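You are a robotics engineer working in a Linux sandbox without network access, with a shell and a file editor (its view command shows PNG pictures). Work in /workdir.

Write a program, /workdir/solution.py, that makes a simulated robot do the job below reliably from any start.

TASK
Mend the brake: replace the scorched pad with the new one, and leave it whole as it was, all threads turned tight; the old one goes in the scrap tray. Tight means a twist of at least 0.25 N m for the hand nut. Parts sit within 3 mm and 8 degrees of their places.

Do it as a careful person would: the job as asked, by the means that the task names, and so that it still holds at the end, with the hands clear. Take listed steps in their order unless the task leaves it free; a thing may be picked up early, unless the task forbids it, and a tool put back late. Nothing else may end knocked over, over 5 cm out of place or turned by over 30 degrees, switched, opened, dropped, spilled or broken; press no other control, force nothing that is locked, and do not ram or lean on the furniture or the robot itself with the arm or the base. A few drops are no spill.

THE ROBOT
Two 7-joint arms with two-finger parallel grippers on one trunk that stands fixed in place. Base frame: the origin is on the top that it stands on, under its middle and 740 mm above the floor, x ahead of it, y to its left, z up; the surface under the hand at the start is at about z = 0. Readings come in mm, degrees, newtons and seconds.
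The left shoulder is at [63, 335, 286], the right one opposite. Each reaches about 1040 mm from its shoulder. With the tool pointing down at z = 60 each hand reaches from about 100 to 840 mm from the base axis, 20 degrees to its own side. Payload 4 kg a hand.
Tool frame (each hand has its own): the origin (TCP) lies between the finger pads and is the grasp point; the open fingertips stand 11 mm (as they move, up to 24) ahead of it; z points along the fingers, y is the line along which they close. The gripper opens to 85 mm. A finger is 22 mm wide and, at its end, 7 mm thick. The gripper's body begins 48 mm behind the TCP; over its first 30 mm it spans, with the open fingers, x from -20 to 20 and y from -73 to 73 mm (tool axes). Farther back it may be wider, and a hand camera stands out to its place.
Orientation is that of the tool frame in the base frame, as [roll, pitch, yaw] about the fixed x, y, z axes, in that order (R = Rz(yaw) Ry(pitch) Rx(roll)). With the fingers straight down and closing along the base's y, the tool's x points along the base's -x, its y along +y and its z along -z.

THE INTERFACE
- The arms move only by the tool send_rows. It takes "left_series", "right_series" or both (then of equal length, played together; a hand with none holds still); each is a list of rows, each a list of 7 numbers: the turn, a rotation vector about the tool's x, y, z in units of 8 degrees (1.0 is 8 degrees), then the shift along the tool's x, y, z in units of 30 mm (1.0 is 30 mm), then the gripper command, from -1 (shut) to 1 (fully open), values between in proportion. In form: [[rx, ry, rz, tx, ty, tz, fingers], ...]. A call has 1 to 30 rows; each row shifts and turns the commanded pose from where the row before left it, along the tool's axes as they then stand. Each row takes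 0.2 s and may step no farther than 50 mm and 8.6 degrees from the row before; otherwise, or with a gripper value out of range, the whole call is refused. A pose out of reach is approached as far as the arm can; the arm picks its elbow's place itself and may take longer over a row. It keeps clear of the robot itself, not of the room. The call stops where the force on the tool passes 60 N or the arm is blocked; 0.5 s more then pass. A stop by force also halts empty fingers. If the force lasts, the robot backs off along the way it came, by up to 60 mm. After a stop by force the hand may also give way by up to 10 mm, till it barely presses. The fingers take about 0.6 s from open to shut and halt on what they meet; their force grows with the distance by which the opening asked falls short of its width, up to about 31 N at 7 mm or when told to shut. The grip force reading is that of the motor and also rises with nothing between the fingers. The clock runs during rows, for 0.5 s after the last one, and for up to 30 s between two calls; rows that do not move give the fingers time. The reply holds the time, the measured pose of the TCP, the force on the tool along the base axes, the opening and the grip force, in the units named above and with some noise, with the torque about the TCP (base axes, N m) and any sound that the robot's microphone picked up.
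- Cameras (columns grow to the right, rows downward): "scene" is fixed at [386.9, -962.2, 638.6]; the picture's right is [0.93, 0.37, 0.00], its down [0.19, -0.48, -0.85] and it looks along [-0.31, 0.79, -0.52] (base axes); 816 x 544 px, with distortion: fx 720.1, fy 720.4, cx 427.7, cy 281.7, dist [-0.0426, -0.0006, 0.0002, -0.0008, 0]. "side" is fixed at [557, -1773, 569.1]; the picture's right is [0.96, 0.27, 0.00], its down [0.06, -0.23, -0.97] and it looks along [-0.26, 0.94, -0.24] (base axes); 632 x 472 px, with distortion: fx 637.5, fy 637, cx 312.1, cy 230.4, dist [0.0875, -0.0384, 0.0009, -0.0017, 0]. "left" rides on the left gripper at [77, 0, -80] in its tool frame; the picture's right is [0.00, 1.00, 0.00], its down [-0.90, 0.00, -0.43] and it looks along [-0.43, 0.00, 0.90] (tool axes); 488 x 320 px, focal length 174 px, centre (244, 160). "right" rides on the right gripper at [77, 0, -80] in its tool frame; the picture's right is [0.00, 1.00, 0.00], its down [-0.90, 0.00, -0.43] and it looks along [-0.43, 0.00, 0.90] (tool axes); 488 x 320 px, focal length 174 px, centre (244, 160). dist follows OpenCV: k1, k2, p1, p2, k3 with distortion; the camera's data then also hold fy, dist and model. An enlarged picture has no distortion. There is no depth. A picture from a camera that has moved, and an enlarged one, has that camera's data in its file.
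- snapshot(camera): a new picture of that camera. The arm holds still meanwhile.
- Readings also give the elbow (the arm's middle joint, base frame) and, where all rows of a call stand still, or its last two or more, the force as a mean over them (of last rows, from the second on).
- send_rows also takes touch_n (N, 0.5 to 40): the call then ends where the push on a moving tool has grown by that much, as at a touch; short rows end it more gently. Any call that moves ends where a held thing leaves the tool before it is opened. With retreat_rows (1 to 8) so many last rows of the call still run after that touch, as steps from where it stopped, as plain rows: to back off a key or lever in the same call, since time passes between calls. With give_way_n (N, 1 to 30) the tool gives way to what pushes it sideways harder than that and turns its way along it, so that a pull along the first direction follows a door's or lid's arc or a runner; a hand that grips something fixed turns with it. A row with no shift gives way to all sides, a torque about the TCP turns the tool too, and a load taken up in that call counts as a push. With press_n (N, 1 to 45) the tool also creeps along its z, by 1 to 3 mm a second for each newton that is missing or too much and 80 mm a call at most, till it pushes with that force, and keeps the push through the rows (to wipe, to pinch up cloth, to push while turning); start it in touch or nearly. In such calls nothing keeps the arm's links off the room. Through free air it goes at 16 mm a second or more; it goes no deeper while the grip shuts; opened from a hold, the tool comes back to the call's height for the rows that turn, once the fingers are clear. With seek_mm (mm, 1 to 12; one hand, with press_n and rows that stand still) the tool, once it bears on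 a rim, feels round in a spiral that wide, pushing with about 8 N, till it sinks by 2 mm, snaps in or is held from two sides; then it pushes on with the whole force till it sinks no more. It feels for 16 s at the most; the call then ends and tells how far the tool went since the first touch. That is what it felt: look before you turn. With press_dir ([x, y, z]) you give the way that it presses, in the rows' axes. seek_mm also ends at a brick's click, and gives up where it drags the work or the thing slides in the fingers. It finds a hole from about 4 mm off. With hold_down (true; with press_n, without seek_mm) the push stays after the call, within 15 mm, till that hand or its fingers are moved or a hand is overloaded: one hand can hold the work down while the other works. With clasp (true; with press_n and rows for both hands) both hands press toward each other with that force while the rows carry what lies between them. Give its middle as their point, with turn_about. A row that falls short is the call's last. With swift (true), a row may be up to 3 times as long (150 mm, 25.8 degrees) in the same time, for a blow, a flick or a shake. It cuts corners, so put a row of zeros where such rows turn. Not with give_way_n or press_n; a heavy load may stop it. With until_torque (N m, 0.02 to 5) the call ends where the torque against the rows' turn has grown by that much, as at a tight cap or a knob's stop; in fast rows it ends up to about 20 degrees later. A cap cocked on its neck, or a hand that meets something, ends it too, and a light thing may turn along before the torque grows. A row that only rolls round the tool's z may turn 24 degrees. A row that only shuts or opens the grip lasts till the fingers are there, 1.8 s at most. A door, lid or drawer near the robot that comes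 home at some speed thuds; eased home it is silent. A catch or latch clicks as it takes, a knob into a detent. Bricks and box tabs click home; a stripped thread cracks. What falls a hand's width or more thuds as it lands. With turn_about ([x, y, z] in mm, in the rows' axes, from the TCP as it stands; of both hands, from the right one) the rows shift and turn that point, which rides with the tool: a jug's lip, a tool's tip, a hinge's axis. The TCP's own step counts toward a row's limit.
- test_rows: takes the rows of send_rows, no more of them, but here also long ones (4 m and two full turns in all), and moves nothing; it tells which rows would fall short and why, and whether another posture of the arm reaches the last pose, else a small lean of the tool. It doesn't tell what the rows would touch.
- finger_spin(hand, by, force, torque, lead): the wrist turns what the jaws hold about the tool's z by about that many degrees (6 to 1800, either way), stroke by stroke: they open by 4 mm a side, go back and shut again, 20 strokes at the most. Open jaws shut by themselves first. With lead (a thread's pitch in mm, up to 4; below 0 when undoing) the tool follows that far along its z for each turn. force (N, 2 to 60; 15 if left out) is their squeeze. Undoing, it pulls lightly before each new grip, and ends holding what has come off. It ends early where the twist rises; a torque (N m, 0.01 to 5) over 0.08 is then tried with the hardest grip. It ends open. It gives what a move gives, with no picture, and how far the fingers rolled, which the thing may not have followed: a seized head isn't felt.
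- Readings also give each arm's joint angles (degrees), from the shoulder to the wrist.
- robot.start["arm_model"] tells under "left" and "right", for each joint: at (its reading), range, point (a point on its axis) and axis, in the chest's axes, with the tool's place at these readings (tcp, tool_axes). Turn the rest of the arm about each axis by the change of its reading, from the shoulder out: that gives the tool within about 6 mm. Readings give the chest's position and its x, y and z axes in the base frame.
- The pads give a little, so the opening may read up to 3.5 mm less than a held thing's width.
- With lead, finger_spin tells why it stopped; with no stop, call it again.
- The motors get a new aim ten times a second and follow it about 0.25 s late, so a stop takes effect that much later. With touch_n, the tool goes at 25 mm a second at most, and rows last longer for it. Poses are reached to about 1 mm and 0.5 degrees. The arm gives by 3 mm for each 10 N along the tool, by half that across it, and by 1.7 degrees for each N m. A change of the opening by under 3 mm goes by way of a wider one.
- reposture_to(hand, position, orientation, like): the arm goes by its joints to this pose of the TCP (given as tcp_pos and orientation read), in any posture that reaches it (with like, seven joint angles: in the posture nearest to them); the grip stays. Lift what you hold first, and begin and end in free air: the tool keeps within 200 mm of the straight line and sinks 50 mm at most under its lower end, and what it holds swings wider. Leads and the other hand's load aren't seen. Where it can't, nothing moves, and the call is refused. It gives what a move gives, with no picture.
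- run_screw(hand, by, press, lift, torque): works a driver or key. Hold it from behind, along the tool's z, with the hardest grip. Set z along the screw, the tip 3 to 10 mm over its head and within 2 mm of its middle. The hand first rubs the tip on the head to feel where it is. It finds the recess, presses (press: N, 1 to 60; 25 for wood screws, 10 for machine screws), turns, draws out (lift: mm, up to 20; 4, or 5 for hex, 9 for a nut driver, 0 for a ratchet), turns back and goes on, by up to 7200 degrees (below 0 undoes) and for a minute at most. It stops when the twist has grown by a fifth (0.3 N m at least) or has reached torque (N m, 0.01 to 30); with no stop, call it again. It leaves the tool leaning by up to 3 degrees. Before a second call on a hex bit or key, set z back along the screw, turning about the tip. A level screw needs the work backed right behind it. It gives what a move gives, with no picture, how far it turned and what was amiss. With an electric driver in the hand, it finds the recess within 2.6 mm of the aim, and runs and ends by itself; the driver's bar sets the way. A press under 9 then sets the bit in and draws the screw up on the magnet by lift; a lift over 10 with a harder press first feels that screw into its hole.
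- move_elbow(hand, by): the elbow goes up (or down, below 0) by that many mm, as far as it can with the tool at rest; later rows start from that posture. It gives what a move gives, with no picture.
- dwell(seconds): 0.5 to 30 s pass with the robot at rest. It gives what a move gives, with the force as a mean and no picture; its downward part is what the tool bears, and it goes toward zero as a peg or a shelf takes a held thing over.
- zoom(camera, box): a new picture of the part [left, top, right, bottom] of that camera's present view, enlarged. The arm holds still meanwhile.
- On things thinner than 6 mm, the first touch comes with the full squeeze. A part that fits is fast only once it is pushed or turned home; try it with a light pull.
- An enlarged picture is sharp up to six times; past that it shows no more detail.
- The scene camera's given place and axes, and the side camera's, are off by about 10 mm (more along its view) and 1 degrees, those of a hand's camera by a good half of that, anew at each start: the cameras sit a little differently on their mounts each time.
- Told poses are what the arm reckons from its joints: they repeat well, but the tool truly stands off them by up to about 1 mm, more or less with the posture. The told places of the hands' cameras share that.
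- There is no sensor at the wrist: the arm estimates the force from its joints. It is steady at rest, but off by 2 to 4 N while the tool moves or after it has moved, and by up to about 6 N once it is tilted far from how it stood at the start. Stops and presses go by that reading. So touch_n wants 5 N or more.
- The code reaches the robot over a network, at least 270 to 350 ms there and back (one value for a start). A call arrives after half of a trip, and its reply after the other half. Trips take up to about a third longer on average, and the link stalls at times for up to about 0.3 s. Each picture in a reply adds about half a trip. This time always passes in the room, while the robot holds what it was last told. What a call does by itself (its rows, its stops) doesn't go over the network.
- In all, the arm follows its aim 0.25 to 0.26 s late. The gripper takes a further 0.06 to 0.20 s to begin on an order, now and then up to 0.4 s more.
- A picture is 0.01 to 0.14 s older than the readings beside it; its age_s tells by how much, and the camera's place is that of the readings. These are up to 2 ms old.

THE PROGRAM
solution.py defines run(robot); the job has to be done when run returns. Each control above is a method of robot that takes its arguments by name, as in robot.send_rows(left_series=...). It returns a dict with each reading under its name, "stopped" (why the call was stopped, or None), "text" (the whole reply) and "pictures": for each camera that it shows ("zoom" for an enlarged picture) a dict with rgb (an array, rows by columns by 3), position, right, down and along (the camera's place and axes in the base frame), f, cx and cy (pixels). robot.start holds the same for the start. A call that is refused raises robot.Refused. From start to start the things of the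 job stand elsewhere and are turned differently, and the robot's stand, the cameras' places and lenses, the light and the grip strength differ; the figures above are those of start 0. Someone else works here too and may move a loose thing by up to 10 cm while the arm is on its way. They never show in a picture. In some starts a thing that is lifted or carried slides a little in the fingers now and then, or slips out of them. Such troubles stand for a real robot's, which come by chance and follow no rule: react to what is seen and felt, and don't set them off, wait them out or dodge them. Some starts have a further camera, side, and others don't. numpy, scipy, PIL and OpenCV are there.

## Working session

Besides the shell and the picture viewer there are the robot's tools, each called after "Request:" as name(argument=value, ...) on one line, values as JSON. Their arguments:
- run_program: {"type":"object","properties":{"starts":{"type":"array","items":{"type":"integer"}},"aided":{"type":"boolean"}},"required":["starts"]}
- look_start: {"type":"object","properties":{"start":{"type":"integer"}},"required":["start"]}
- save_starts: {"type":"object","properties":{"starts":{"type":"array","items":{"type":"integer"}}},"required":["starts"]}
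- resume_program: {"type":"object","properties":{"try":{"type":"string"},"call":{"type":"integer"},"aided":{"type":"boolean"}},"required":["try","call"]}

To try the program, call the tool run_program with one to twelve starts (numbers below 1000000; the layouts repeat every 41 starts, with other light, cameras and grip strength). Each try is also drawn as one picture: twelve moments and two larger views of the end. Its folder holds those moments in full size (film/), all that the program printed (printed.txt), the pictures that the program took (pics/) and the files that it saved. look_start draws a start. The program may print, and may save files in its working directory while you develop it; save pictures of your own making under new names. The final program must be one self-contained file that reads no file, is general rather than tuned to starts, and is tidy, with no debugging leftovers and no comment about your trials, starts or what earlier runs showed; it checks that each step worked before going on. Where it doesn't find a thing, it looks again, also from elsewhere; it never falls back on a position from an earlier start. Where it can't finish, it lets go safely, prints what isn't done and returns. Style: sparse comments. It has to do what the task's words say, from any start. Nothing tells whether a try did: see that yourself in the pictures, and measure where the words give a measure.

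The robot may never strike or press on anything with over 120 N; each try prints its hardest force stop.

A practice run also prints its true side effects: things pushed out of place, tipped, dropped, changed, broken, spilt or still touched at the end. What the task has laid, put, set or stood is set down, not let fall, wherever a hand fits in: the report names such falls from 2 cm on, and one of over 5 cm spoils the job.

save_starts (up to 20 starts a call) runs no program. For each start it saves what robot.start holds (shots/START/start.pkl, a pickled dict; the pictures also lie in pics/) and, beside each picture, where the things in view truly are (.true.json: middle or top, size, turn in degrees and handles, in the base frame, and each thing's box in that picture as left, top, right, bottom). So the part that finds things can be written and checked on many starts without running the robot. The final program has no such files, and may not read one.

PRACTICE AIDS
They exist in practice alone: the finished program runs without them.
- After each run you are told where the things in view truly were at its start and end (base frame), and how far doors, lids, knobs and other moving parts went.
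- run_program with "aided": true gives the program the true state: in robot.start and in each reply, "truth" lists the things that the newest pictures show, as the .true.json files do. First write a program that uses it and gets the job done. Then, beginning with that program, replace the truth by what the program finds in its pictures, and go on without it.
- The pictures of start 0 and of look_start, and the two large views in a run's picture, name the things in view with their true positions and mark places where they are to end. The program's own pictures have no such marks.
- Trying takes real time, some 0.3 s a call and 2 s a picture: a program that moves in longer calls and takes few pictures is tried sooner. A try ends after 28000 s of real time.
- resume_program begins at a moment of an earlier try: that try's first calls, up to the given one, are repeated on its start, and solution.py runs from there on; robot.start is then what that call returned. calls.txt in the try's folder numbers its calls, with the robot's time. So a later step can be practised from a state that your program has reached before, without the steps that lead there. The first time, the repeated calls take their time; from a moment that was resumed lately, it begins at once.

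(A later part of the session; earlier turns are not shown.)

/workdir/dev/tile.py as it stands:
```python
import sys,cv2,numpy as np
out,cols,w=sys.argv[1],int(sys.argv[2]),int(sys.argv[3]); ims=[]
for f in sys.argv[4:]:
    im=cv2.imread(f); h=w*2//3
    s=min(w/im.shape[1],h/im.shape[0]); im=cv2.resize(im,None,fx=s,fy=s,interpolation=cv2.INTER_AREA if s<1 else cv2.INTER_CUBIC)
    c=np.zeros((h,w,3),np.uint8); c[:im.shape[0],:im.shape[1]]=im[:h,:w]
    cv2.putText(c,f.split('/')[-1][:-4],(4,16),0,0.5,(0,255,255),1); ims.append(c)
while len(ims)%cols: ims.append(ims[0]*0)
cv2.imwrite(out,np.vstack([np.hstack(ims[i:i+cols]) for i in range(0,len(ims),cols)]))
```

Request:
run_program(starts=[4,2,7,10], aided=true)

```text
start 4: the program ran to its end; ended at 267 s after 121 calls; force stops 0; side effects: none; picture: runs/012_start4/film.png
truly, at the start (base frame, mm): new pad middle [368.0, -346.0, 10.0], turned 86.0 degrees; pad middle [243.0, -314.0, 32.0], turned -45.0 degrees; pad middle [255.0, -271.0, 32.0], turned -45.0 degrees; pressure plate middle [212.0, -283.0, 52.0], turned -45.0 degrees; brake spring middle [212.0, -283.0, 73.0], turned -45.0 degrees; thrust collar middle [212.0, -283.0, 88.0], turned -45.0 degrees; hand nut middle [212.0, -283.0, 102.0], turned -45.0 degrees; scorched pad middle [201.0, -325.0, 32.0], turned -45.0 degrees; scrap tray top [467.0, -453.0, 4.0], turned -45.0 degrees; leaflet middle [381.0, -88.0, 133.0], turned -29.0 degrees; scrap tray middle [467.0, -453.0, 15.0], turned -45.0 degrees
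truly, at the end (base frame, mm): new pad middle [368.0, -346.0, 10.0], turned 86.0 degrees; pad middle [243.0, -314.0, 32.0], turned -45.0 degrees; pad middle [255.0, -271.0, 32.0], turned -45.0 degrees; pad middle [224.0, -240.0, 32.0], turned -45.0 degrees; pad middle [181.0, -252.0, 32.0], turned -45.0 degrees; pad middle [170.0, -294.0, 32.0], turned -45.0 degrees; pressure plate middle [44.0, -176.0, 11.0], turned -55.0 degrees; brake spring middle [128.0, 78.0, 10.0], turned 142.0 degrees; thrust collar middle [164.0, -151.0, 5.0], turned -45.0 degrees; hand nut middle [382.0, -281.0, 9.0], turned 92.0 degrees; scorched pad middle [201.0, -325.0, 32.0], turned -45.0 degrees; scrap tray top [467.0, -453.0, 4.0], turned -45.0 degrees; leaflet middle [381.0, -88.0, 133.0], turned -29.0 degrees; scrap tray middle [467.0, -453.0, 15.0], turned -45.0 degrees
0.04 w 52.40 q3 -17.10 
[100 242]    send l 1  [212.6, -282.3, 72.1] [ 179.9    0.  -104.8] F [1.0, 0.2, 0.7] Tz -0.05 w 37.60 q3 -17.10 
[101 242] rec gripped pressure plate w 37.6 under [ 212.6 -282.    42. ] truth ([212.0, -283.0, 53.0], [42.0, 63.0], 0)
[102 245]    send l 6  [212.4, -282.4, 148.8] [ 179.9    0.  -104.8] F [1.0, 1.4, -4.6] Tz 0.10 w 37.60 q3 -17.90 
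[104 248]    send l 11  [44.8, -174.4, 67.8] [ 180.     0.1 -119.8] F [0.7, 0.4, -4.1] Tz 0.04 w 37.20 q3 -21.10 
[105 248] rec before set down pressure plate w 37.2 under [  45.  -174.1   37.7] truth ([44.0, -175.0, 47.0], [36.0, 58.0], 0)
[106 252]    send l 12 {'touch_n': 7} [44.3, -175.1, 31.7] [ 180.     0.1 -119.8] F [0.7, 0.2, -4.5] Tz -0.05 w 37.20 q3 -19.60 ["stopped in row 12 (left hand): the force on the tool changed by as much as was asked; the commanded pose now lies on the row's line, as far along as t"]
[107 254]    send l 1  [44.4, -175.2, 31.9] [ 180.     0.1 -119.8] F [2.0, 0.7, -0.1] Tz -0.07 w 54.80 q3 -19.70 
[108 255]    send l 1  [44.7, -174.6, 68.6] [ 180.     0.1 -119.8] F [0.7, 0.3, 0.9] Tz -0.09 w 54.80 q3 -21.20 
[109 255] standing pressure plate [  44.9 -175.3   -0. ] 0.67 1.00 0.92
[109 255] STEP put the scorched pad in the tray
[111 260]    send l 16  [220.0, -257.4, 164.7] [ 180.    -0.1 -104.9] F [1.6, 0.7, 1.9] Tz -0.09 w 54.80 q3 -19.80 
[112 260] open brake [ 213.3 -281.8   14.2] 0.77
[112 260] pads [1. 1. 1. 1. 0. 1.] [0.  0.  0.  0.  0.1 0. ] [1. 1. 1. 1. 1. 1.]
no scorched pad is in sight (attempt 1 of 4)
[114 262]    send l 2  [218.6, -258.3, 165.0] [ 180.    -0.1 -104.9] F [1.5, 1.2, 1.4] Tz -0.07 w 54.80 q3 -19.80 
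[115 262] open brake [ 213.2 -281.9   14.2] 0.75
[115 262] pads [1. 1. 1. 1. 0. 1.] [0.  0.  0.  0.  0.2 0. ] [1. 1. 1. 1. 1. 1.]
no scorched pad is in sight (attempt 2 of 4)
[117 264]    send l 1  [218.7, -258.3, 164.9] [ 180.    -0.1 -104.9] F [1.4, 0.9, 1.5] Tz -0.04 w 54.80 q3 -19.80 
[118 264] open brake [ 213.3 -281.9   14.2] 0.75
[118 264] pads [1. 1. 1. 1. 0. 1.] [0.  0.  0.  0.  0.2 0. ] [1. 1. 1. 1. 1. 1.]
no scorched pad is in sight (attempt 3 of 4)
[120 266]    send l 1  [219.9, -257.6, 165.0] [ 180.    -0.1 -104.9] F [1.5, 0.6, 1.2] Tz -0.06 w 54.80 q3 -19.80 
[121 266] open brake [ 213.3 -281.7   14.3] 0.78
[121 266] pads [1. 1. 1. 1. 0. 1.] [0.  0.  0.  0.  0.2 0. ] [1. 1. 1. 1. 1. 1.]
no scorched pad is in sight (attempt 4 of 4)
Not done: put the scorched pad in the tray, and what follows it (no scorched pad is in sight).

start 2: the program ran to its end; ended at 538 s after 244 calls; force stops 0; side effects: none; picture: runs/012_start2/film.png
truly, at the start (base frame, mm): new pad middle [183.0, -79.0, 10.0], turned -158.0 degrees; pad middle [150.0, 6.0, 32.0], turned -90.0 degrees; pad middle [188.0, 28.0, 32.0], turned -90.0 degrees; pressure plate middle [150.0, 50.0, 52.0], turned -90.0 degrees; brake spring middle [150.0, 50.0, 73.0], turned -90.0 degrees; thrust collar middle [150.0, 50.0, 88.0], turned -90.0 degrees; hand nut middle [150.0, 50.0, 102.0], turned -90.0 degrees; scorched pad middle [112.0, 28.0, 32.0], turned -90.0 degrees; scrap tray top [210.0, -250.0, 4.0], turned -90.0 degrees; leaflet middle [476.0, -12.0, 133.0], turned -102.0 degrees; scrap tray middle [210.0, -250.0, 15.0], turned -90.0 degrees
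truly, at the end (base frame, mm): new pad middle [112.0, 28.0, 32.0], turned 157.0 degrees; pad middle [150.0, 6.0, 32.0], turned -90.0 degrees; pad middle [188.0, 28.0, 32.0], turned -90.0 degrees; pressure plate middle [150.0, 50.0, 52.0], turned -90.0 degrees; brake spring middle [150.0, 50.0, 73.0], turned 48.0 degrees; thrust collar middle [150.0, 50.0, 88.0], turned -87.0 degrees; hand nut middle [150.0, 50.0, 102.0], turned 49.0 degrees; scorched pad middle [217.0, -245.0, 14.0], turned -92.0 degrees; scrap tray top [210.0, -250.0, 4.0], turned -90.0 degrees; leaflet middle [476.0, -12.0, 133.0], turned -102.0 degrees; scrap tray middle [210.0, -250.0, 15.0], turned -90.0 degrees
5] F [3.7, 0.0, 3.0] Tz 0.08 w 40.70 q3 -112.50 
[228 463]    send r 11  [150.3, 50.5, 121.2] [-179.8   -0.1  167. ] F [1.2, 0.0, -1.1] Tz -0.11 w 55.90 q3 -161.00 
[229 467]    send r 10 {'until_torque': 0.4} [150.8, 50.3, 120.6] [-179.8   -0.1  -13.4] F [3.9, -3.0, 3.6] Tz -0.02 w 40.70 q3 -112.80 
[230 471]    send r 11  [150.1, 50.4, 119.7] [179.9   0.2 167.1] F [0.3, 0.9, -1.2] Tz -0.13 w 55.90 q3 -161.70 
[231 475]    send r 10 {'until_torque': 0.4} [150.9, 50.4, 119.3] [-179.8    0.   -13.4] F [2.8, -1.7, 0.2] Tz -0.01 w 40.70 q3 -113.20 
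[232 480]    send r 11  [150.3, 51.0, 119.5] [-179.7    0.1  166.9] F [0.3, -0.9, 0.6] Tz 0.18 w 55.90 q3 -160.70 
[233 484]    send r 10 {'until_torque': 0.4} [151.3, 50.1, 118.8] [-179.5   -0.1  -13.5] F [4.2, 0.5, -1.8] Tz 0.01 w 40.70 q3 -113.30 
[234 488]    send r 11  [149.7, 50.5, 118.2] [179.8   0.1 166.7] F [1.1, 0.1, -0.7] Tz -0.05 w 55.90 q3 -161.20 
[235 492]    send r 10 {'until_torque': 0.4} [151.6, 50.2, 117.9] [180.   -0.2 -13.4] F [3.7, 1.6, 1.9] Tz 0.06 w 40.70 q3 -114.10 
[236 496]    send r 11  [150.2, 50.2, 117.6] [-180.     0.1  166.9] F [0.7, -0.1, -0.7] Tz -0.11 w 55.90 q3 -162.40 
[237 500]    send r 10 {'until_torque': 0.4} [151.4, 50.3, 116.6] [-179.9   -0.2  -13.2] F [1.9, -1.4, 1.3] Tz 0.07 w 41.20 q3 -112.80 
[238 504]    send r 11  [149.7, 50.5, 116.7] [179.9   0.2 167.1] F [-0.8, -0.5, 0.0] Tz -0.17 w 55.90 q3 -161.40 
[239 506]    send r 10 {'until_torque': 0.4} [150.2, 51.0, 116.9] [-179.8   -0.1  136.2] F [-0.2, 0.2, 0.9] Tz -0.49 w 40.70 q3 -143.70 ['stopped in row 4 (right hand): the torque grew by the amount asked; the commanded pose is now the measured one']
[239 506] nut down 92.87
[240 508]    send r 5  [149.6, 50.6, 117.9] [179.9   0.   77.6] F [-0.6, -1.9, 0.8] Tz 0.02 w 55.90 q3 -113.60 
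[240 508] STEP tighten the nut
[241 534]    fing r 0 {'by': 540, 'force': 40, 'torque': 0.6, 'lead': 1.5} [150.1, 50.4, 117.7] [-180.    -0.3  177.5] F [0.9, -0.9, -0.5] Tz 0.06 w 62.10 q3 -158.10 ['fingers rolled: 11.0', 'strokes: 2', 'stopped: the twist at the wrist rose to the torque asked for']
[242 536]    send r 3  [149.4, 50.0, 163.3] [179.9  -0.3 177.5] F [0.8, 1.7, -1.3] Tz -0.12 w 62.10 q3 -148.60 
[242 536] STEP check the brake
[243 536] standing hand nut [151.2  50.4  -0.6] 0.55 1.00 1.00
[243 536] final [150.2  50.5   0. ] [151.2  50.4  93. ]
[244 538]    send r 3  [149.7, 50.3, 203.2] [179.9  -0.3 177.5] F [-0.1, -1.0, -0.8] Tz -0.14 w 62.10 q3 -146.50 
The brake is mended.

start 7: the program ran to its end; ended at 268 s after 125 calls; force stops 0; side effects: none; picture: runs/012_start7/film.png
truly, at the start (base frame, mm): new pad middle [363.0, 327.0, 10.0], turned 89.0 degrees; pad middle [255.0, 271.0, 32.0], turned -135.0 degrees; pad middle [243.0, 314.0, 32.0], turned -135.0 degrees; pad middle [201.0, 325.0, 32.0], turned -135.0 degrees; pressure plate middle [212.0, 283.0, 52.0], turned -135.0 degrees; brake spring middle [212.0, 283.0, 73.0], turned -135.0 degrees; thrust collar middle [212.0, 283.0, 88.0], turned -135.0 degrees; hand nut middle [212.0, 283.0, 102.0], turned -135.0 degrees; scrap tray top [131.0, 120.0, 4.0], turned 85.0 degrees; leaflet middle [466.0, 93.0, 133.0], turned -148.0 degrees
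truly, at the end (base frame, mm): new pad middle [363.0, 327.0, 10.0], turned 89.0 degrees; pad middle [181.0, 252.0, 32.0], turned -135.0 degrees; pad middle [223.0, 240.0, 32.0], turned -135.0 degrees; pad middle [255.0, 271.0, 32.0], turned -135.0 degrees; pad middle [243.0, 314.0, 32.0], turned -135.0 degrees; pad middle [201.0, 325.0, 32.0], turned -135.0 degrees; pressure plate middle [174.0, -53.0, 11.0], turned -150.0 degrees; brake spring middle [31.0, 187.0, 10.0], turned -76.0 degrees; thrust collar middle [295.0, 174.0, 5.0], turned -135.0 degrees; hand nut middle [367.0, 235.0, 9.0], turned 25.0 degrees; scorched pad middle [169.0, 294.0, 32.0], turned -135.0 degrees; scrap tray top [131.0, 120.0, 4.0], turned 85.0 degrees; scrap tray middle [131.0, 120.0, 15.0], turned 85.0 degrees; leaflet middle [466.0, 93.0, 133.0], turned -148.0 degrees
283.7, 71.2] [-179.8    0.1  105. ] F [1.6, 4.8, 2.0] Tz 0.14 w 52.50 q3 -18.00 
[104 244]    send r 1  [210.8, 283.9, 71.5] [-179.8    0.1  105. ] F [1.9, 4.4, 1.9] Tz 0.13 w 37.80 q3 -18.00 
[105 244] rec gripped pressure plate w 37.8 under [210.7 283.9  42. ] truth ([212.0, 283.0, 53.0], [42.0, 63.0], 0)
[106 246]    send r 6  [209.7, 283.9, 148.6] [-179.7    0.1  105. ] F [0.4, 2.0, -6.3] Tz -0.02 w 37.80 q3 -18.90 
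[108 250]    send r 12  [173.1, -52.8, 67.5] [-179.8    0.2   89.8] F [1.5, 2.5, -3.9] Tz 0.08 w 37.80 q3 -15.10 
[109 250] rec before set down pressure plate w 37.8 under [173.  -52.8  38. ] truth ([173.0, -54.0, 49.0], [38.0, 60.0], 0)
[110 254]    send r 12 {'touch_n': 7} [173.3, -52.1, 29.2] [-179.8    0.2   89.8] F [1.0, 2.9, -6.8] Tz 0.05 w 37.80 q3 -10.00 ["stopped in row 12 (right hand): the force on the tool changed by as much as was asked; the commanded pose now lies on the row's line, as far along as "]
[111 255]    send r 1  [173.3, -52.0, 29.5] [-179.8    0.2   89.8] F [0.5, 2.3, -1.8] Tz 0.03 w 54.40 q3 -10.10 
[112 256]    send r 1  [173.7, -53.1, 67.5] [-179.9    0.1   89.8] F [0.1, 2.8, -1.7] Tz -0.07 w 54.40 q3 -15.30 
[113 256] standing pressure plate [173.6 -52.9   0. ] 0.74 1.00 0.83
[113 256] STEP put the scorched pad in the tray
[115 261]    send r 12  [210.7, 259.2, 163.9] [-179.7    0.3   89.8] F [0.1, 2.4, 0.3] Tz 0.13 w 54.40 q3 -18.80 
[116 261] open brake [210.9 283.6  45. ] 0.83
[116 261] pads [1. 1. 0. 1. 1. 1.] [0. 0. 0. 0. 0. 0.] [1. 1. 1. 1. 1. 1.]
no scorched pad is in sight (attempt 1 of 4)
[118 263]    send r 2  [210.7, 258.7, 164.0] [-179.7    0.2   89.8] F [1.6, 1.7, 0.8] Tz 0.16 w 54.40 q3 -18.90 
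[119 263] open brake [210.9 283.6  44.9] 0.83
[119 263] pads [1. 1. 0. 1. 1. 1.] [0. 0. 0. 0. 0. 0.] [1. 1. 1. 1. 1. 1.]
no scorched pad is in sight (attempt 2 of 4)
[121 265]    send r 2  [210.7, 258.7, 165.0] [-179.8    0.2   89.8] F [2.0, 2.1, 0.6] Tz 0.11 w 54.40 q3 -18.90 
[122 265] open brake [211.1 283.7  45. ] 0.81
[122 265] pads [1. 1. 0. 1. 1. 1.] [0. 0. 0. 0. 0. 0.] [1. 1. 1. 1. 1. 1.]
no scorched pad is in sight (attempt 3 of 4)
[124 268]    send r 1  [210.7, 258.6, 164.9] [-179.7    0.2   89.8] F [1.4, 1.8, 0.9] Tz 0.09 w 54.40 q3 -18.90 
[125 268] open brake [211.1 283.7  45. ] 0.82
[125 268] pads [1. 1. 0. 1. 1. 1.] [0. 0. 0. 0. 0. 0.] [1. 1. 1. 1. 1. 1.]
no scorched pad is in sight (attempt 4 of 4)
Not done: put the scorched pad in the tray, and what follows it (no scorched pad is in sight).

start 10: the program ran to its end; ended at 305 s after 145 calls; force stops 0; side effects: none; picture: runs/012_start10/film.png
truly, at the start (base frame, mm): new pad middle [30.0, -153.0, 10.0], turned 12.0 degrees; pad middle [150.0, -106.0, 32.0], turned -90.0 degrees; pad middle [112.0, -128.0, 32.0], turned -90.0 degrees; pressure plate middle [150.0, -150.0, 52.0], turned -90.0 degrees; brake spring middle [150.0, -150.0, 73.0], turned -90.0 degrees; thrust collar middle [150.0, -150.0, 88.0], turned -90.0 degrees; hand nut middle [150.0, -150.0, 102.0], turned -90.0 degrees; scrap tray top [210.0, -450.0, 4.0], turned -90.0 degrees; leaflet middle [405.0, -279.0, 133.0], turned -86.0 degrees; scrap tray middle [210.0, -450.0, 15.0], turned -90.0 degrees
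truly, at the end (base frame, mm): new pad middle [37.0, -180.0, 14.0], turned 91.0 degrees; pad middle [150.0, -194.0, 32.0], turned -90.0 degrees; pad middle [188.0, -172.0, 32.0], turned -90.0 degrees; pad middle [188.0, -128.0, 32.0], turned -90.0 degrees; pad middle [150.0, -106.0, 32.0], turned -90.0 degrees; pad middle [112.0, -128.0, 32.0], turned -90.0 degrees; pressure plate middle [173.0, 30.0, 11.0], turned -90.0 degrees; brake spring middle [6.0, -102.0, 10.0], turned -75.0 degrees; thrust collar middle [246.0, -343.0, 5.0], turned 178.0 degrees; hand nut middle [125.0, -352.0, 9.0], turned 94.0 degrees; scorched pad middle [214.0, -440.0, 14.0], turned -46.0 degrees; scrap tray top [210.0, -450.0, 4.0], turned -90.0 degrees
 tray [ 210. -444.] [ 212.4 -446.9   89.8] 0.81
[124 267] rec before tray scorched pad w 27.5 under [ 208.5 -452.9   85. ] truth ([210.0, -449.0, 94.0], [78.0, 111.0], 22)
[125 270]    send l 1  [215.6, -435.3, 84.8] [-179.8  -22.2 -105.3] F [1.8, -1.3, -1.6] Tz 0.08 w 27.50 q3 -10.30 
[126 273]    send l 13 {'touch_n': 7} [215.9, -435.7, 40.5] [-179.8  -22.2 -105.3] F [1.3, 0.8, 6.2] Tz 0.08 w 27.50 q3 -10.60 
[127 275]    send l 1  [216.1, -435.7, 40.4] [-179.8  -22.2 -105.2] F [1.2, -1.4, -1.4] Tz 0.13 w 40.50 q3 -10.60 
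[128 277]    send l 5  [215.9, -433.9, 102.0] [-179.8  -22.2 -105.2] F [1.4, -1.1, -2.3] Tz 0.07 w 40.50 q3 -10.60 
[129 277] standing scorched pad [ 214.4 -439.5    0. ] 0.99 0.73 1.00
[129 277] in tray [ 212.6 -448.1    8.4] [ 214.4 -439.5    4. ]
[129 277] STEP fit the new pad
[131 285]    send l 28  [30.1, -151.6, 71.3] [-179.9    0.   165. ] F [0.5, -1.9, -0.5] Tz 0.14 w 46.20 q3 -27.70 
[132 285] standing new pad [  30.4 -153.3   -0.2] 0.95 1.00 1.00
[133 287]    send l 1  [29.9, -153.3, 60.0] [-179.8    0.   165.1] F [0.4, -1.8, -1.0] Tz 0.17 w 46.20 q3 -27.10 
[134 289]    send l 7 {'touch_n': 8.0} [30.2, -152.7, 34.5] [-179.8    0.   165.1] F [0.9, -0.2, -1.4] Tz 0.17 w 46.20 q3 -24.60 
[135 290]    send l 1  [30.1, -152.7, 34.6] [-179.8    0.   165.1] F [-0.8, -0.2, -0.5] Tz 0.15 w 27.90 q3 -24.60 
[136 290] rec gripped new pad w 27.9 under [  30.5 -152.9   -0. ] truth ([30.0, -153.0, 10.0], [0.0, 20.0], 0)
[137 292]    send l 3  [30.2, -153.1, 72.2] [-179.8   -0.1  165.1] F [1.4, -1.7, -2.2] Tz 0.15 w 27.90 q3 -27.00 
[139 295]    send l 7  [111.1, -171.2, 88.6] [ 179.8   -0.2 -150.3] F [0.2, -0.2, -1.8] Tz 0.19 w 0.00 q3 -17.20 
the new pad slipped out of the fingers (attempt 1 of 4)
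[141 297]    send l 22  [111.3, -171.9, 90.1] [-180.    -0.1 -150.5] F [0.1, -1.6, -0.5] Tz 0.16 w 0.00 q3 -17.30 ['stopped in row 1 (left hand): the held thing left the tool; the commanded pose is now the measured one']
the left arm was stopped: stopped in row 1 (left hand): the held thing left the tool; the commanded pose is now the measured one (attempt 2 of 4)
[143 303]    send l 22  [360.5, 221.7, 304.4] [179.9  -0.3 -86.3] F [0.4, -2.6, -1.7] Tz 0.14 w 0.00 q3 3.20 
the new pad is out of reach (attempt 3 of 4)
[145 305]    send l 2  [360.5, 220.8, 304.5] [179.9  -0.1 -86.4] F [-0.2, -1.9, -1.1] Tz 0.09 w 0.00 q3 3.10 
the new pad is out of reach (attempt 4 of 4)
Not done: fit the new pad, and what follows it (the new pad is out of reach).
```

View /workdir/runs/012_start2/film.png

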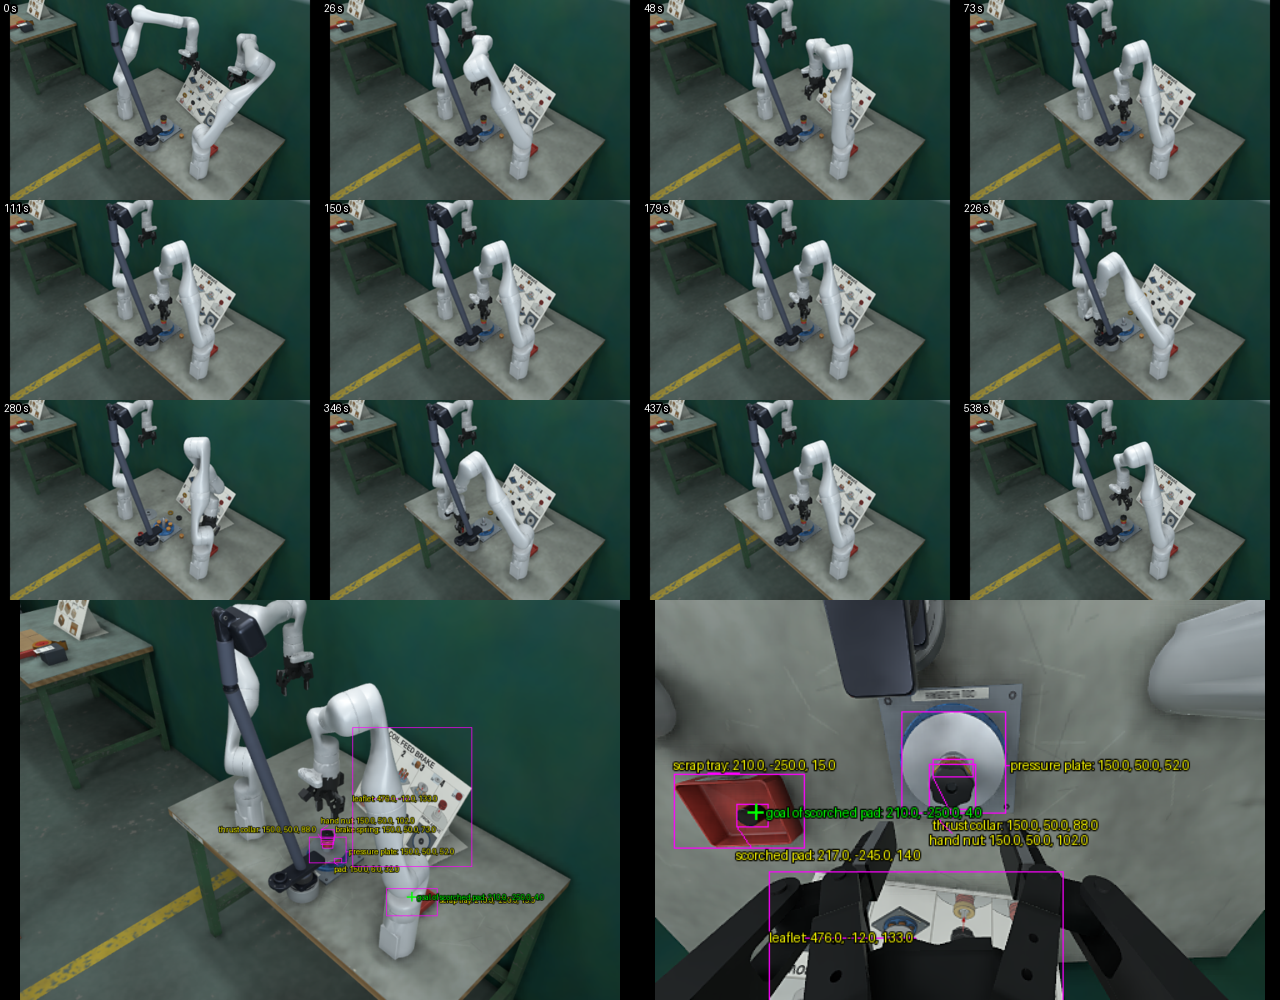

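```bash
cd /workdir && cut -c1-230 runs/012_start10/printed.txt | tail -22; ls runs/012_start10 runs/012_start10/pics | head -80
```

```text
[126 273]    send l 13 {'touch_n': 7} [215.9, -435.7, 40.5] [-179.8  -22.2 -105.3] F [1.3, 0.8, 6.2] Tz 0.08 w 27.50 q3 -10.60 
[127 275]    send l 1  [216.1, -435.7, 40.4] [-179.8  -22.2 -105.2] F [1.2, -1.4, -1.4] Tz 0.13 w 40.50 q3 -10.60 
[128 277]    send l 5  [215.9, -433.9, 102.0] [-179.8  -22.2 -105.2] F [1.4, -1.1, -2.3] Tz 0.07 w 40.50 q3 -10.60 
[129 277] standing scorched pad [ 214.4 -439.5    0. ] 0.99 0.73 1.00
[129 277] in tray [ 212.6 -448.1    8.4] [ 214.4 -439.5    4. ]
[129 277] STEP fit the new pad
[131 285]    send l 28  [30.1, -151.6, 71.3] [-179.9    0.   165. ] F [0.5, -1.9, -0.5] Tz 0.14 w 46.20 q3 -27.70 
[132 285] standing new pad [  30.4 -153.3   -0.2] 0.95 1.00 1.00
[133 287]    send l 1  [29.9, -153.3, 60.0] [-179.8    0.   165.1] F [0.4, -1.8, -1.0] Tz 0.17 w 46.20 q3 -27.10 
[134 289]    send l 7 {'touch_n': 8.0} [30.2, -152.7, 34.5] [-179.8    0.   165.1] F [0.9, -0.2, -1.4] Tz 0.17 w 46.20 q3 -24.60 
[135 290]    send l 1  [30.1, -152.7, 34.6] [-179.8    0.   165.1] F [-0.8, -0.2, -0.5] Tz 0.15 w 27.90 q3 -24.60 
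[136 290] rec gripped new pad w 27.9 under [  30.5 -152.9   -0. ] truth ([30.0, -153.0, 10.0], [0.0, 20.0], 0)
[137 292]    send l 3  [30.2, -153.1, 72.2] [-179.8   -0.1  165.1] F [1.4, -1.7, -2.2] Tz 0.15 w 27.90 q3 -27.00 
[139 295]    send l 7  [111.1, -171.2, 88.6] [ 179.8   -0.2 -150.3] F [0.2, -0.2, -1.8] Tz 0.19 w 0.00 q3 -17.20 
the new pad slipped out of the fingers (attempt 1 of 4)
[141 297]    send l 22  [111.3, -171.9, 90.1] [-180.    -0.1 -150.5] F [0.1, -1.6, -0.5] Tz 0.16 w 0.00 q3 -17.30 ['stopped in row 1 (left hand): the held thing left the tool; the commanded pose is now the measured one']
the left arm was stopped: stopped in row 1 (left hand): the held thing left the tool; the commanded pose is now the measured one (attempt 2 of 4)
[143 303]    send l 22  [360.5, 221.7, 304.4] [179.9  -0.3 -86.3] F [0.4, -2.6, -1.7] Tz 0.14 w 0.00 q3 3.20 
the new pad is out of reach (attempt 3 of 4)
[145 305]    send l 2  [360.5, 220.8, 304.5] [179.9  -0.1 -86.4] F [-0.2, -1.9, -1.1] Tz 0.09 w 0.00 q3 3.10 
the new pad is out of reach (attempt 4 of 4)
Not done: fit the new pad, and what follows it (the new pad is out of reach).
runs/012_start10:
calls.txt
film
film.png
pics
printed.txt
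rec.pkl
solution.py

runs/012_start10/pics:
000_left.json
000_left.png
000_right.json
000_right.png
000_scene.json
000_scene.png
000_side.json
000_side.png
002_zoom.json
002_zoom.png
005_zoom.json
005_zoom.png
006_left.json
006_left.png
007_right.json
007_right.png
008_scene.json
008_scene.png
009_side.json
009_side.png
016_left.json
016_left.png
021_left.json
021_left.png
025_left.json
025_left.png
026_scene.json
026_scene.png
027_side.json
027_side.png
031_zoom.json
031_zoom.png
035_zoom.json
035_zoom.png
036_zoom.json
036_zoom.png
079_zoom.json
079_zoom.png
084_zoom.json
084_zoom.png
089_zoom.json
089_zoom.png
096_zoom.json
096_zoom.png
100_zoom.json
100_zoom.png
105_zoom.json
105_zoom.png
112_zoom.json
112_zoom.png
116_zoom.json
116_zoom.png
121_zoom.json
121_zoom.png
127_zoom.json
127_zoom.png
132_zoom.json
132_zoom.png
136_zoom.json
136_zoom.png
140_zoom.json
140_zoom.png
143_zoom.json
143_zoom.png
147_zoom.json
147_zoom.png
152_left.json
152_left.png
153_zoom.json
153_zoom.png
```

```bash
cd /workdir && tail -14 runs/012_start10/calls.txt | cut -c1-250; ls runs/012_start4/pics | tail -4; ls runs/012_start7/pics | tail -4; python tile.py /tmp/t.png 2 600 runs/012_start4/pics/$(ls runs/012_start4/pics | grep png | tail -1) runs/012_start7/pics/$(ls runs/012_start7/pics | grep png | tail -1) runs/012_start10/pics/153_zoom.png runs/012_start10/pics/147_zoom.png; ls runs/012_start10/pics | tail -12
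```

```text
132 285.4 s zoom
133 286.7 s send_rows
134 289.1 s send_rows
135 290.4 s send_rows
136 290.7 s zoom
137 292.4 s send_rows
138 292.8 s test_rows
139 295.0 s send_rows
140 295.8 s test_rows
141 296.9 s send_rows
142 297.7 s test_rows
143 303.0 s send_rows
144 303.9 s test_rows
145 305.2 s send_rows
145_zoom.json
145_zoom.png
149_zoom.json
149_zoom.png
150_zoom.json
150_zoom.png
154_zoom.json
154_zoom.png
147_zoom.json
147_zoom.png
152_left.json
152_left.png
153_zoom.json
153_zoom.png
158_zoom.json
158_zoom.png
162_zoom.json
162_zoom.png
166_zoom.json
166_zoom.png
python3.13: can't open file '/workdir/tile.py': [Errno 2] No such file or directory
```

View /tmp/t.png

```text
The path /tmp/t.png does not exist. Please provide a valid path.
```

View /workdir/runs/012_start10/film.png

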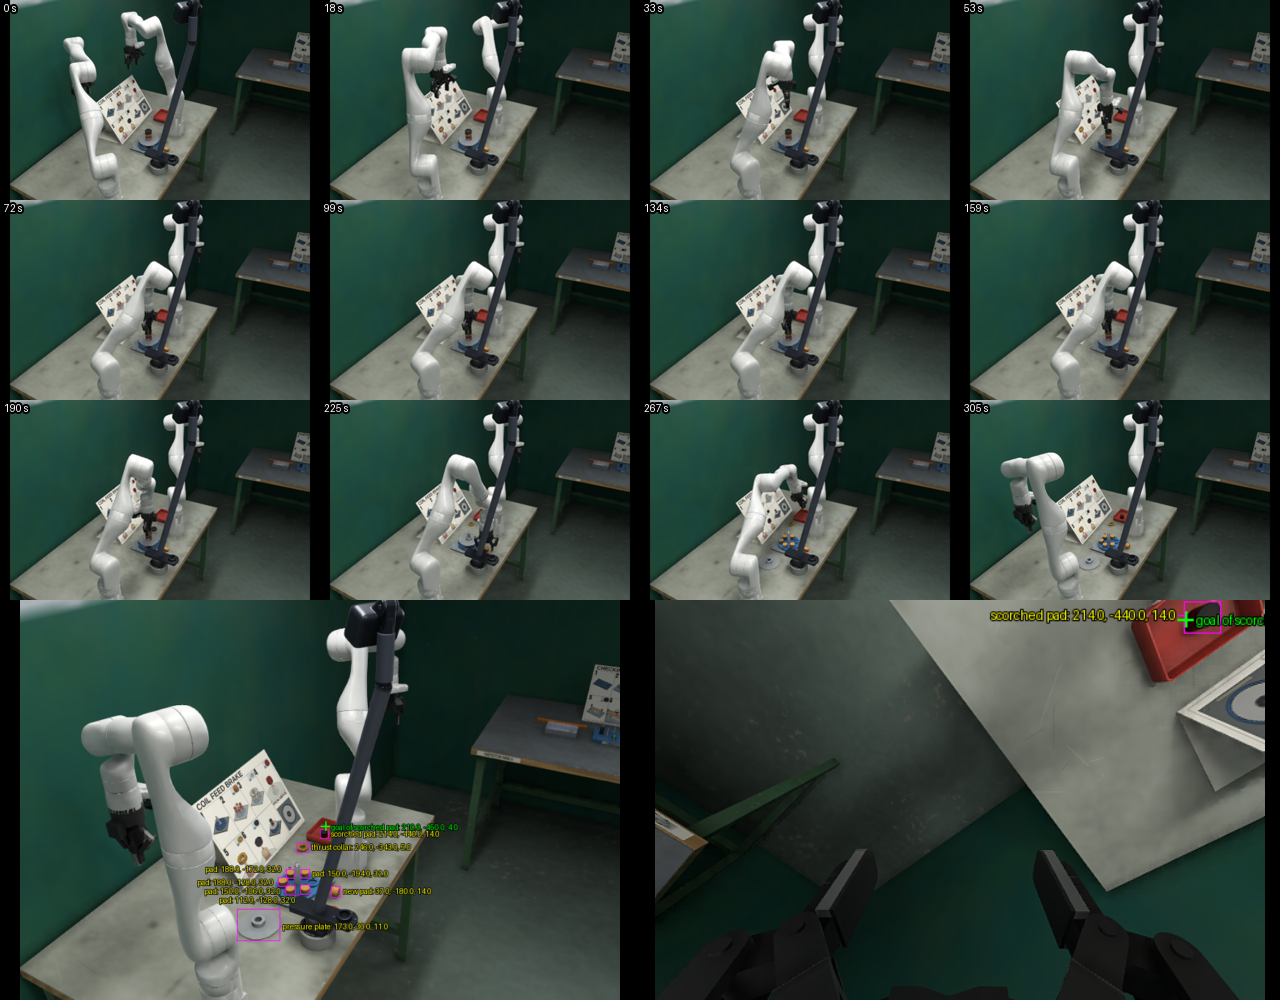

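```bash
cd /workdir && ls . dev; cat dev/util.py dev/tile.py 2>/dev/null; python dev/tile.py /tmp/t.png 2 600 runs/012_start4/pics/154_zoom.png runs/012_start7/pics/154_zoom.png runs/012_start10/pics/166_zoom.png runs/012_start10/pics/147_zoom.png
```

```text
.:
__pycache__
build.sh
dev
mont.py
pics
runs
shots
solution.py
src
start0
tab.py

dev:
d0.txt
d1.txt
dry.py
e1.py
e2.py
e3.py
e4.py
e5.py
explib.py
measure.py
measure2.py
shape.py
shape2.py
sol.py
t_coarse.py
t_f.py
t_fine.py
tile.py
util.py
import sys,json,glob,pickle,time,cv2,numpy as np
np.set_printoptions(precision=1,suppress=True,linewidth=200)
src=''.join(open(f).read() for f in sorted(glob.glob('/workdir/src/[a-y]_*.py')))
open('/workdir/dev/sol.py','w').write(src)
from sol import *
def truth(s):
    T={}
    for f in sorted(glob.glob(f'/workdir/shots/{s}/pics/*.true.json')):
        for t in json.load(open(f))['things']:
            T[t['name']]=np.array([*t.get('centre',t.get('top'))[:2],t['yaw']])
    return T
def start(s): return pickle.load(open(f'/workdir/shots/{s}/start.pkl','rb'))
def pic(f):
    c=json.load(open(f+'.json')); c['rgb']=cv2.imread(f+'.png')[:,:,::-1]; return c
def tool_of(c):
    C=np.array([c['right'],c['down'],c['along']]).T; N=np.array([[0,1,0],[-.9027,0,-.4304],[-.4304,0,.9027]]).T
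    R=C@N.T; return R,np.array(c['position'])-R@[77,0,-80]
def draw(v,body,axes,origin,im=None,col=(0,255,0),k=1):
    if im is None:
        im=(255*v.rgb[:,:,::-1]**.7*(0.6+0.4*v.free[...,None])).astype(np.uint8).copy(); im=cv2.resize(im,None,fx=k,fy=k)
    for u in v.project(body.edges(v,axes,origin)[0]@axes.T+origin): cv2.circle(im,(int((u[0]+.5)*k),int((u[1]+.5)*k)),1 if k>1 else 0,col,-1)
    return im
def tile(ims,cols,out='/workdir/pics/t.png',k=1):
    h=max(i.shape[0] for i in ims); w=max(i.shape[1] for i in ims)
    ims=[np.pad(i,((0,h-i.shape[0]),(0,w-i.shape[1]),(0,0))) for i in ims]
    while len(ims)%cols: ims.append(ims[0]*0)
    im=np.vstack([np.hstack(ims[i:i+cols]) for i in range(0,len(ims),cols)])
    cv2.imwrite(out,cv2.resize(im,None,fx=k,fy=k,interpolation=cv2.INTER_AREA))
import sys,cv2,numpy as np
out,cols,w=sys.argv[1],int(sys.argv[2]),int(sys.argv[3]); ims=[]
for f in sys.argv[4:]:
    im=cv2.imread(f); h=w*2//3
    s=min(w/im.shape[1],h/im.shape[0]); im=cv2.resize(im,None,fx=s,fy=s,interpolation=cv2.INTER_AREA if s<1 else cv2.INTER_CUBIC)
    c=np.zeros((h,w,3),np.uint8); c[:im.shape[0],:im.shape[1]]=im[:h,:w]
    cv2.putText(c,f.split('/')[-1][:-4],(4,16),0,0.5,(0,255,255),1); ims.append(c)
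while len(ims)%cols: ims.append(ims[0]*0)
cv2.imwrite(out,np.vstack([np.hstack(ims[i:i+cols]) for i in range(0,len(ims),cols)]))[ WARN:0@0.007] global loadsave.cpp:275 findDecoder imread_('runs/012_start4/pics/154_zoom.png'): can't open/read file: check file path/integrity
Traceback (most recent call last):
  File "/workdir/dev/tile.py", line 5, in <module>
    s=min(w/im.shape[1],h/im.shape[0]); im=cv2.resize(im,None,fx=s,fy=s,interpolation=cv2.INTER_AREA if s<1 else cv2.INTER_CUBIC)
            ^^^^^^^^
AttributeError: 'NoneType' object has no attribute 'shape'
```

View /tmp/t.png

```text
The path /tmp/t.png does not exist. Please provide a valid path.
```

```bash
cd /workdir && python dev/tile.py /tmp/t.png 2 600 $(ls runs/012_start4/pics/*png | tail -1) $(ls runs/012_start7/pics/*png | tail -1) runs/012_start10/pics/166_zoom.png runs/012_start10/pics/147_zoom.png; grep -h "pads\|standing" runs/012_start*/printed.txt | cut -c1-150
```

```text
[25 45] standing new pad [  30.3 -152.8   -4.3] 1.00 0.98 1.00
[28 53] standing hand nut [ 150.  -149.9   12.8] 0.57 1.00 1.00
[67 182] standing hand nut [ 196.1 -294.9   43.2] 0.66 1.00 1.00
[81 203] standing thrust collar [ 245.4 -342.1    0. ] 0.57 0.99 1.00
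[95 225] standing brake spring [   5.3 -101.4    0. ] 0.71 1.00 1.00
[109 246] standing pressure plate [172.6  30.1  -0. ] 0.92 1.00 1.00
[112 250] pads [1. 1. 1. 0. 1. 1.] [0. 0. 0. 1. 0. 0.] [1. 1. 1. 1. 1. 1.]
[115 255] standing scorched pad [ 111.8 -171.5    0.1] 0.83 1.00 1.00
[129 277] standing scorched pad [ 214.4 -439.5    0. ] 0.99 0.73 1.00
[132 285] standing new pad [  30.4 -153.3   -0.2] 0.95 1.00 1.00
[25 47] standing new pad [183.8 -77.2   3.1] 0.92 1.00 1.00
[28 53] standing hand nut [150.2  50.5  12.9] 0.73 1.00 1.00
[66 190] standing hand nut [295.4  49.8  22.5] 0.50 1.00 1.00
[80 208] standing thrust collar [295.7 134.3   0. ] 0.59 1.00 1.00
[94 228] standing brake spring [  7.1 110.7   2.4] 0.73 1.00 1.00
[109 250] standing pressure plate [175.  230.8  -0. ] 0.87 1.00 1.00
[113 256] pads [1. 1. 1. 0. 1. 1.] [0. 0. 0. 1. 0. 0.] [1. 1. 1. 1. 1. 1.]
[116 259] standing scorched pad [111.7  28.1   0. ] 0.67 1.00 1.00
[131 280] standing scorched pad [ 217.4 -244.7   -4.6] 0.99 0.94 1.00
[134 284] standing new pad [183.5 -79.7   2.8] 0.95 1.00 1.00
[147 300] standing new pad [111.7  28.2  -0. ] 0.57 0.96 1.00
[151 306] standing pressure plate [175.  230.7   0. ] 0.83 1.00 1.00
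[163 325] standing pressure plate [151.   51.4  -0. ] 0.86 1.00 1.00
[166 328] standing brake spring [  7.1 110.7   0. ] 0.70 1.00 1.00
[174 339] standing brake spring [ 11.7 105.4  -4.1] 0.72 1.00 1.00
[186 360] standing brake spring [150.5  51.7  -3.6] 0.55 0.91 1.00
[190 370] standing thrust collar [295.6 134.5   0. ] 0.58 1.00 1.00
[202 386] standing thrust collar [151.4  50.4  -0. ] 0.54 1.00 1.00
[205 390] standing hand nut [295.   50.   24.1] 0.58 1.00 1.00
[243 536] standing hand nut [151.2  50.4  -0.6] 0.55 1.00 1.00
[25 46] standing new pad [ 362.6 -347.6    3.7] 0.89 0.97 1.00
[28 54] standing hand nut [ 212.8 -282.     5.3] 0.60 1.00 1.00
[67 187] standing hand nut [ 380.3 -281.6   39.2] 0.55 1.00 1.00
[81 207] standing thrust collar [ 162.5 -149.9   -0.1] 0.56 1.00 1.00
[95 232] standing brake spring [129.7  77.2  -0. ] 0.64 1.00 1.00
[109 255] standing pressure plate [  44.9 -175.3   -0. ] 0.67 1.00 0.92
[112 260] pads [1. 1. 1. 1. 0. 1.] [0.  0.  0.  0.  0.1 0. ] [1. 1. 1. 1. 1. 1.]
[115 262] pads [1. 1. 1. 1. 0. 1.] [0.  0.  0.  0.  0.2 0. ] [1. 1. 1. 1. 1. 1.]
[118 264] pads [1. 1. 1. 1. 0. 1.] [0.  0.  0.  0.  0.2 0. ] [1. 1. 1. 1. 1. 1.]
[121 266] pads [1. 1. 1. 1. 0. 1.] [0.  0.  0.  0.  0.2 0. ] [1. 1. 1. 1. 1. 1.]
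[26 50] standing new pad [361.9 328.2  -3. ] 1.00 1.00 1.00
[29 54] standing hand nut [210.5 283.9  19.3] 0.73 1.00 1.00
[68 187] standing hand nut [366.2 234.2  22. ] 0.64 1.00 1.00
[82 206] standing thrust collar [294.3 174.    0. ] 0.54 1.00 1.00
[99 231] standing brake spring [ 31.2 187.5   1.6] 0.72 1.00 1.00
[113 256] standing pressure plate [173.6 -52.9   0. ] 0.74 1.00 0.83
[116 261] pads [1. 1. 0. 1. 1. 1.] [0. 0. 0. 0. 0. 0.] [1. 1. 1. 1. 1. 1.]
[119 263] pads [1. 1. 0. 1. 1. 1.] [0. 0. 0. 0. 0. 0.] [1. 1. 1. 1. 1. 1.]
[122 265] pads [1. 1. 0. 1. 1. 1.] [0. 0. 0. 0. 0. 0.] [1. 1. 1. 1. 1. 1.]
[125 268] pads [1. 1. 0. 1. 1. 1.] [0. 0. 0. 0. 0. 0.] [1. 1. 1. 1. 1. 1.]
```

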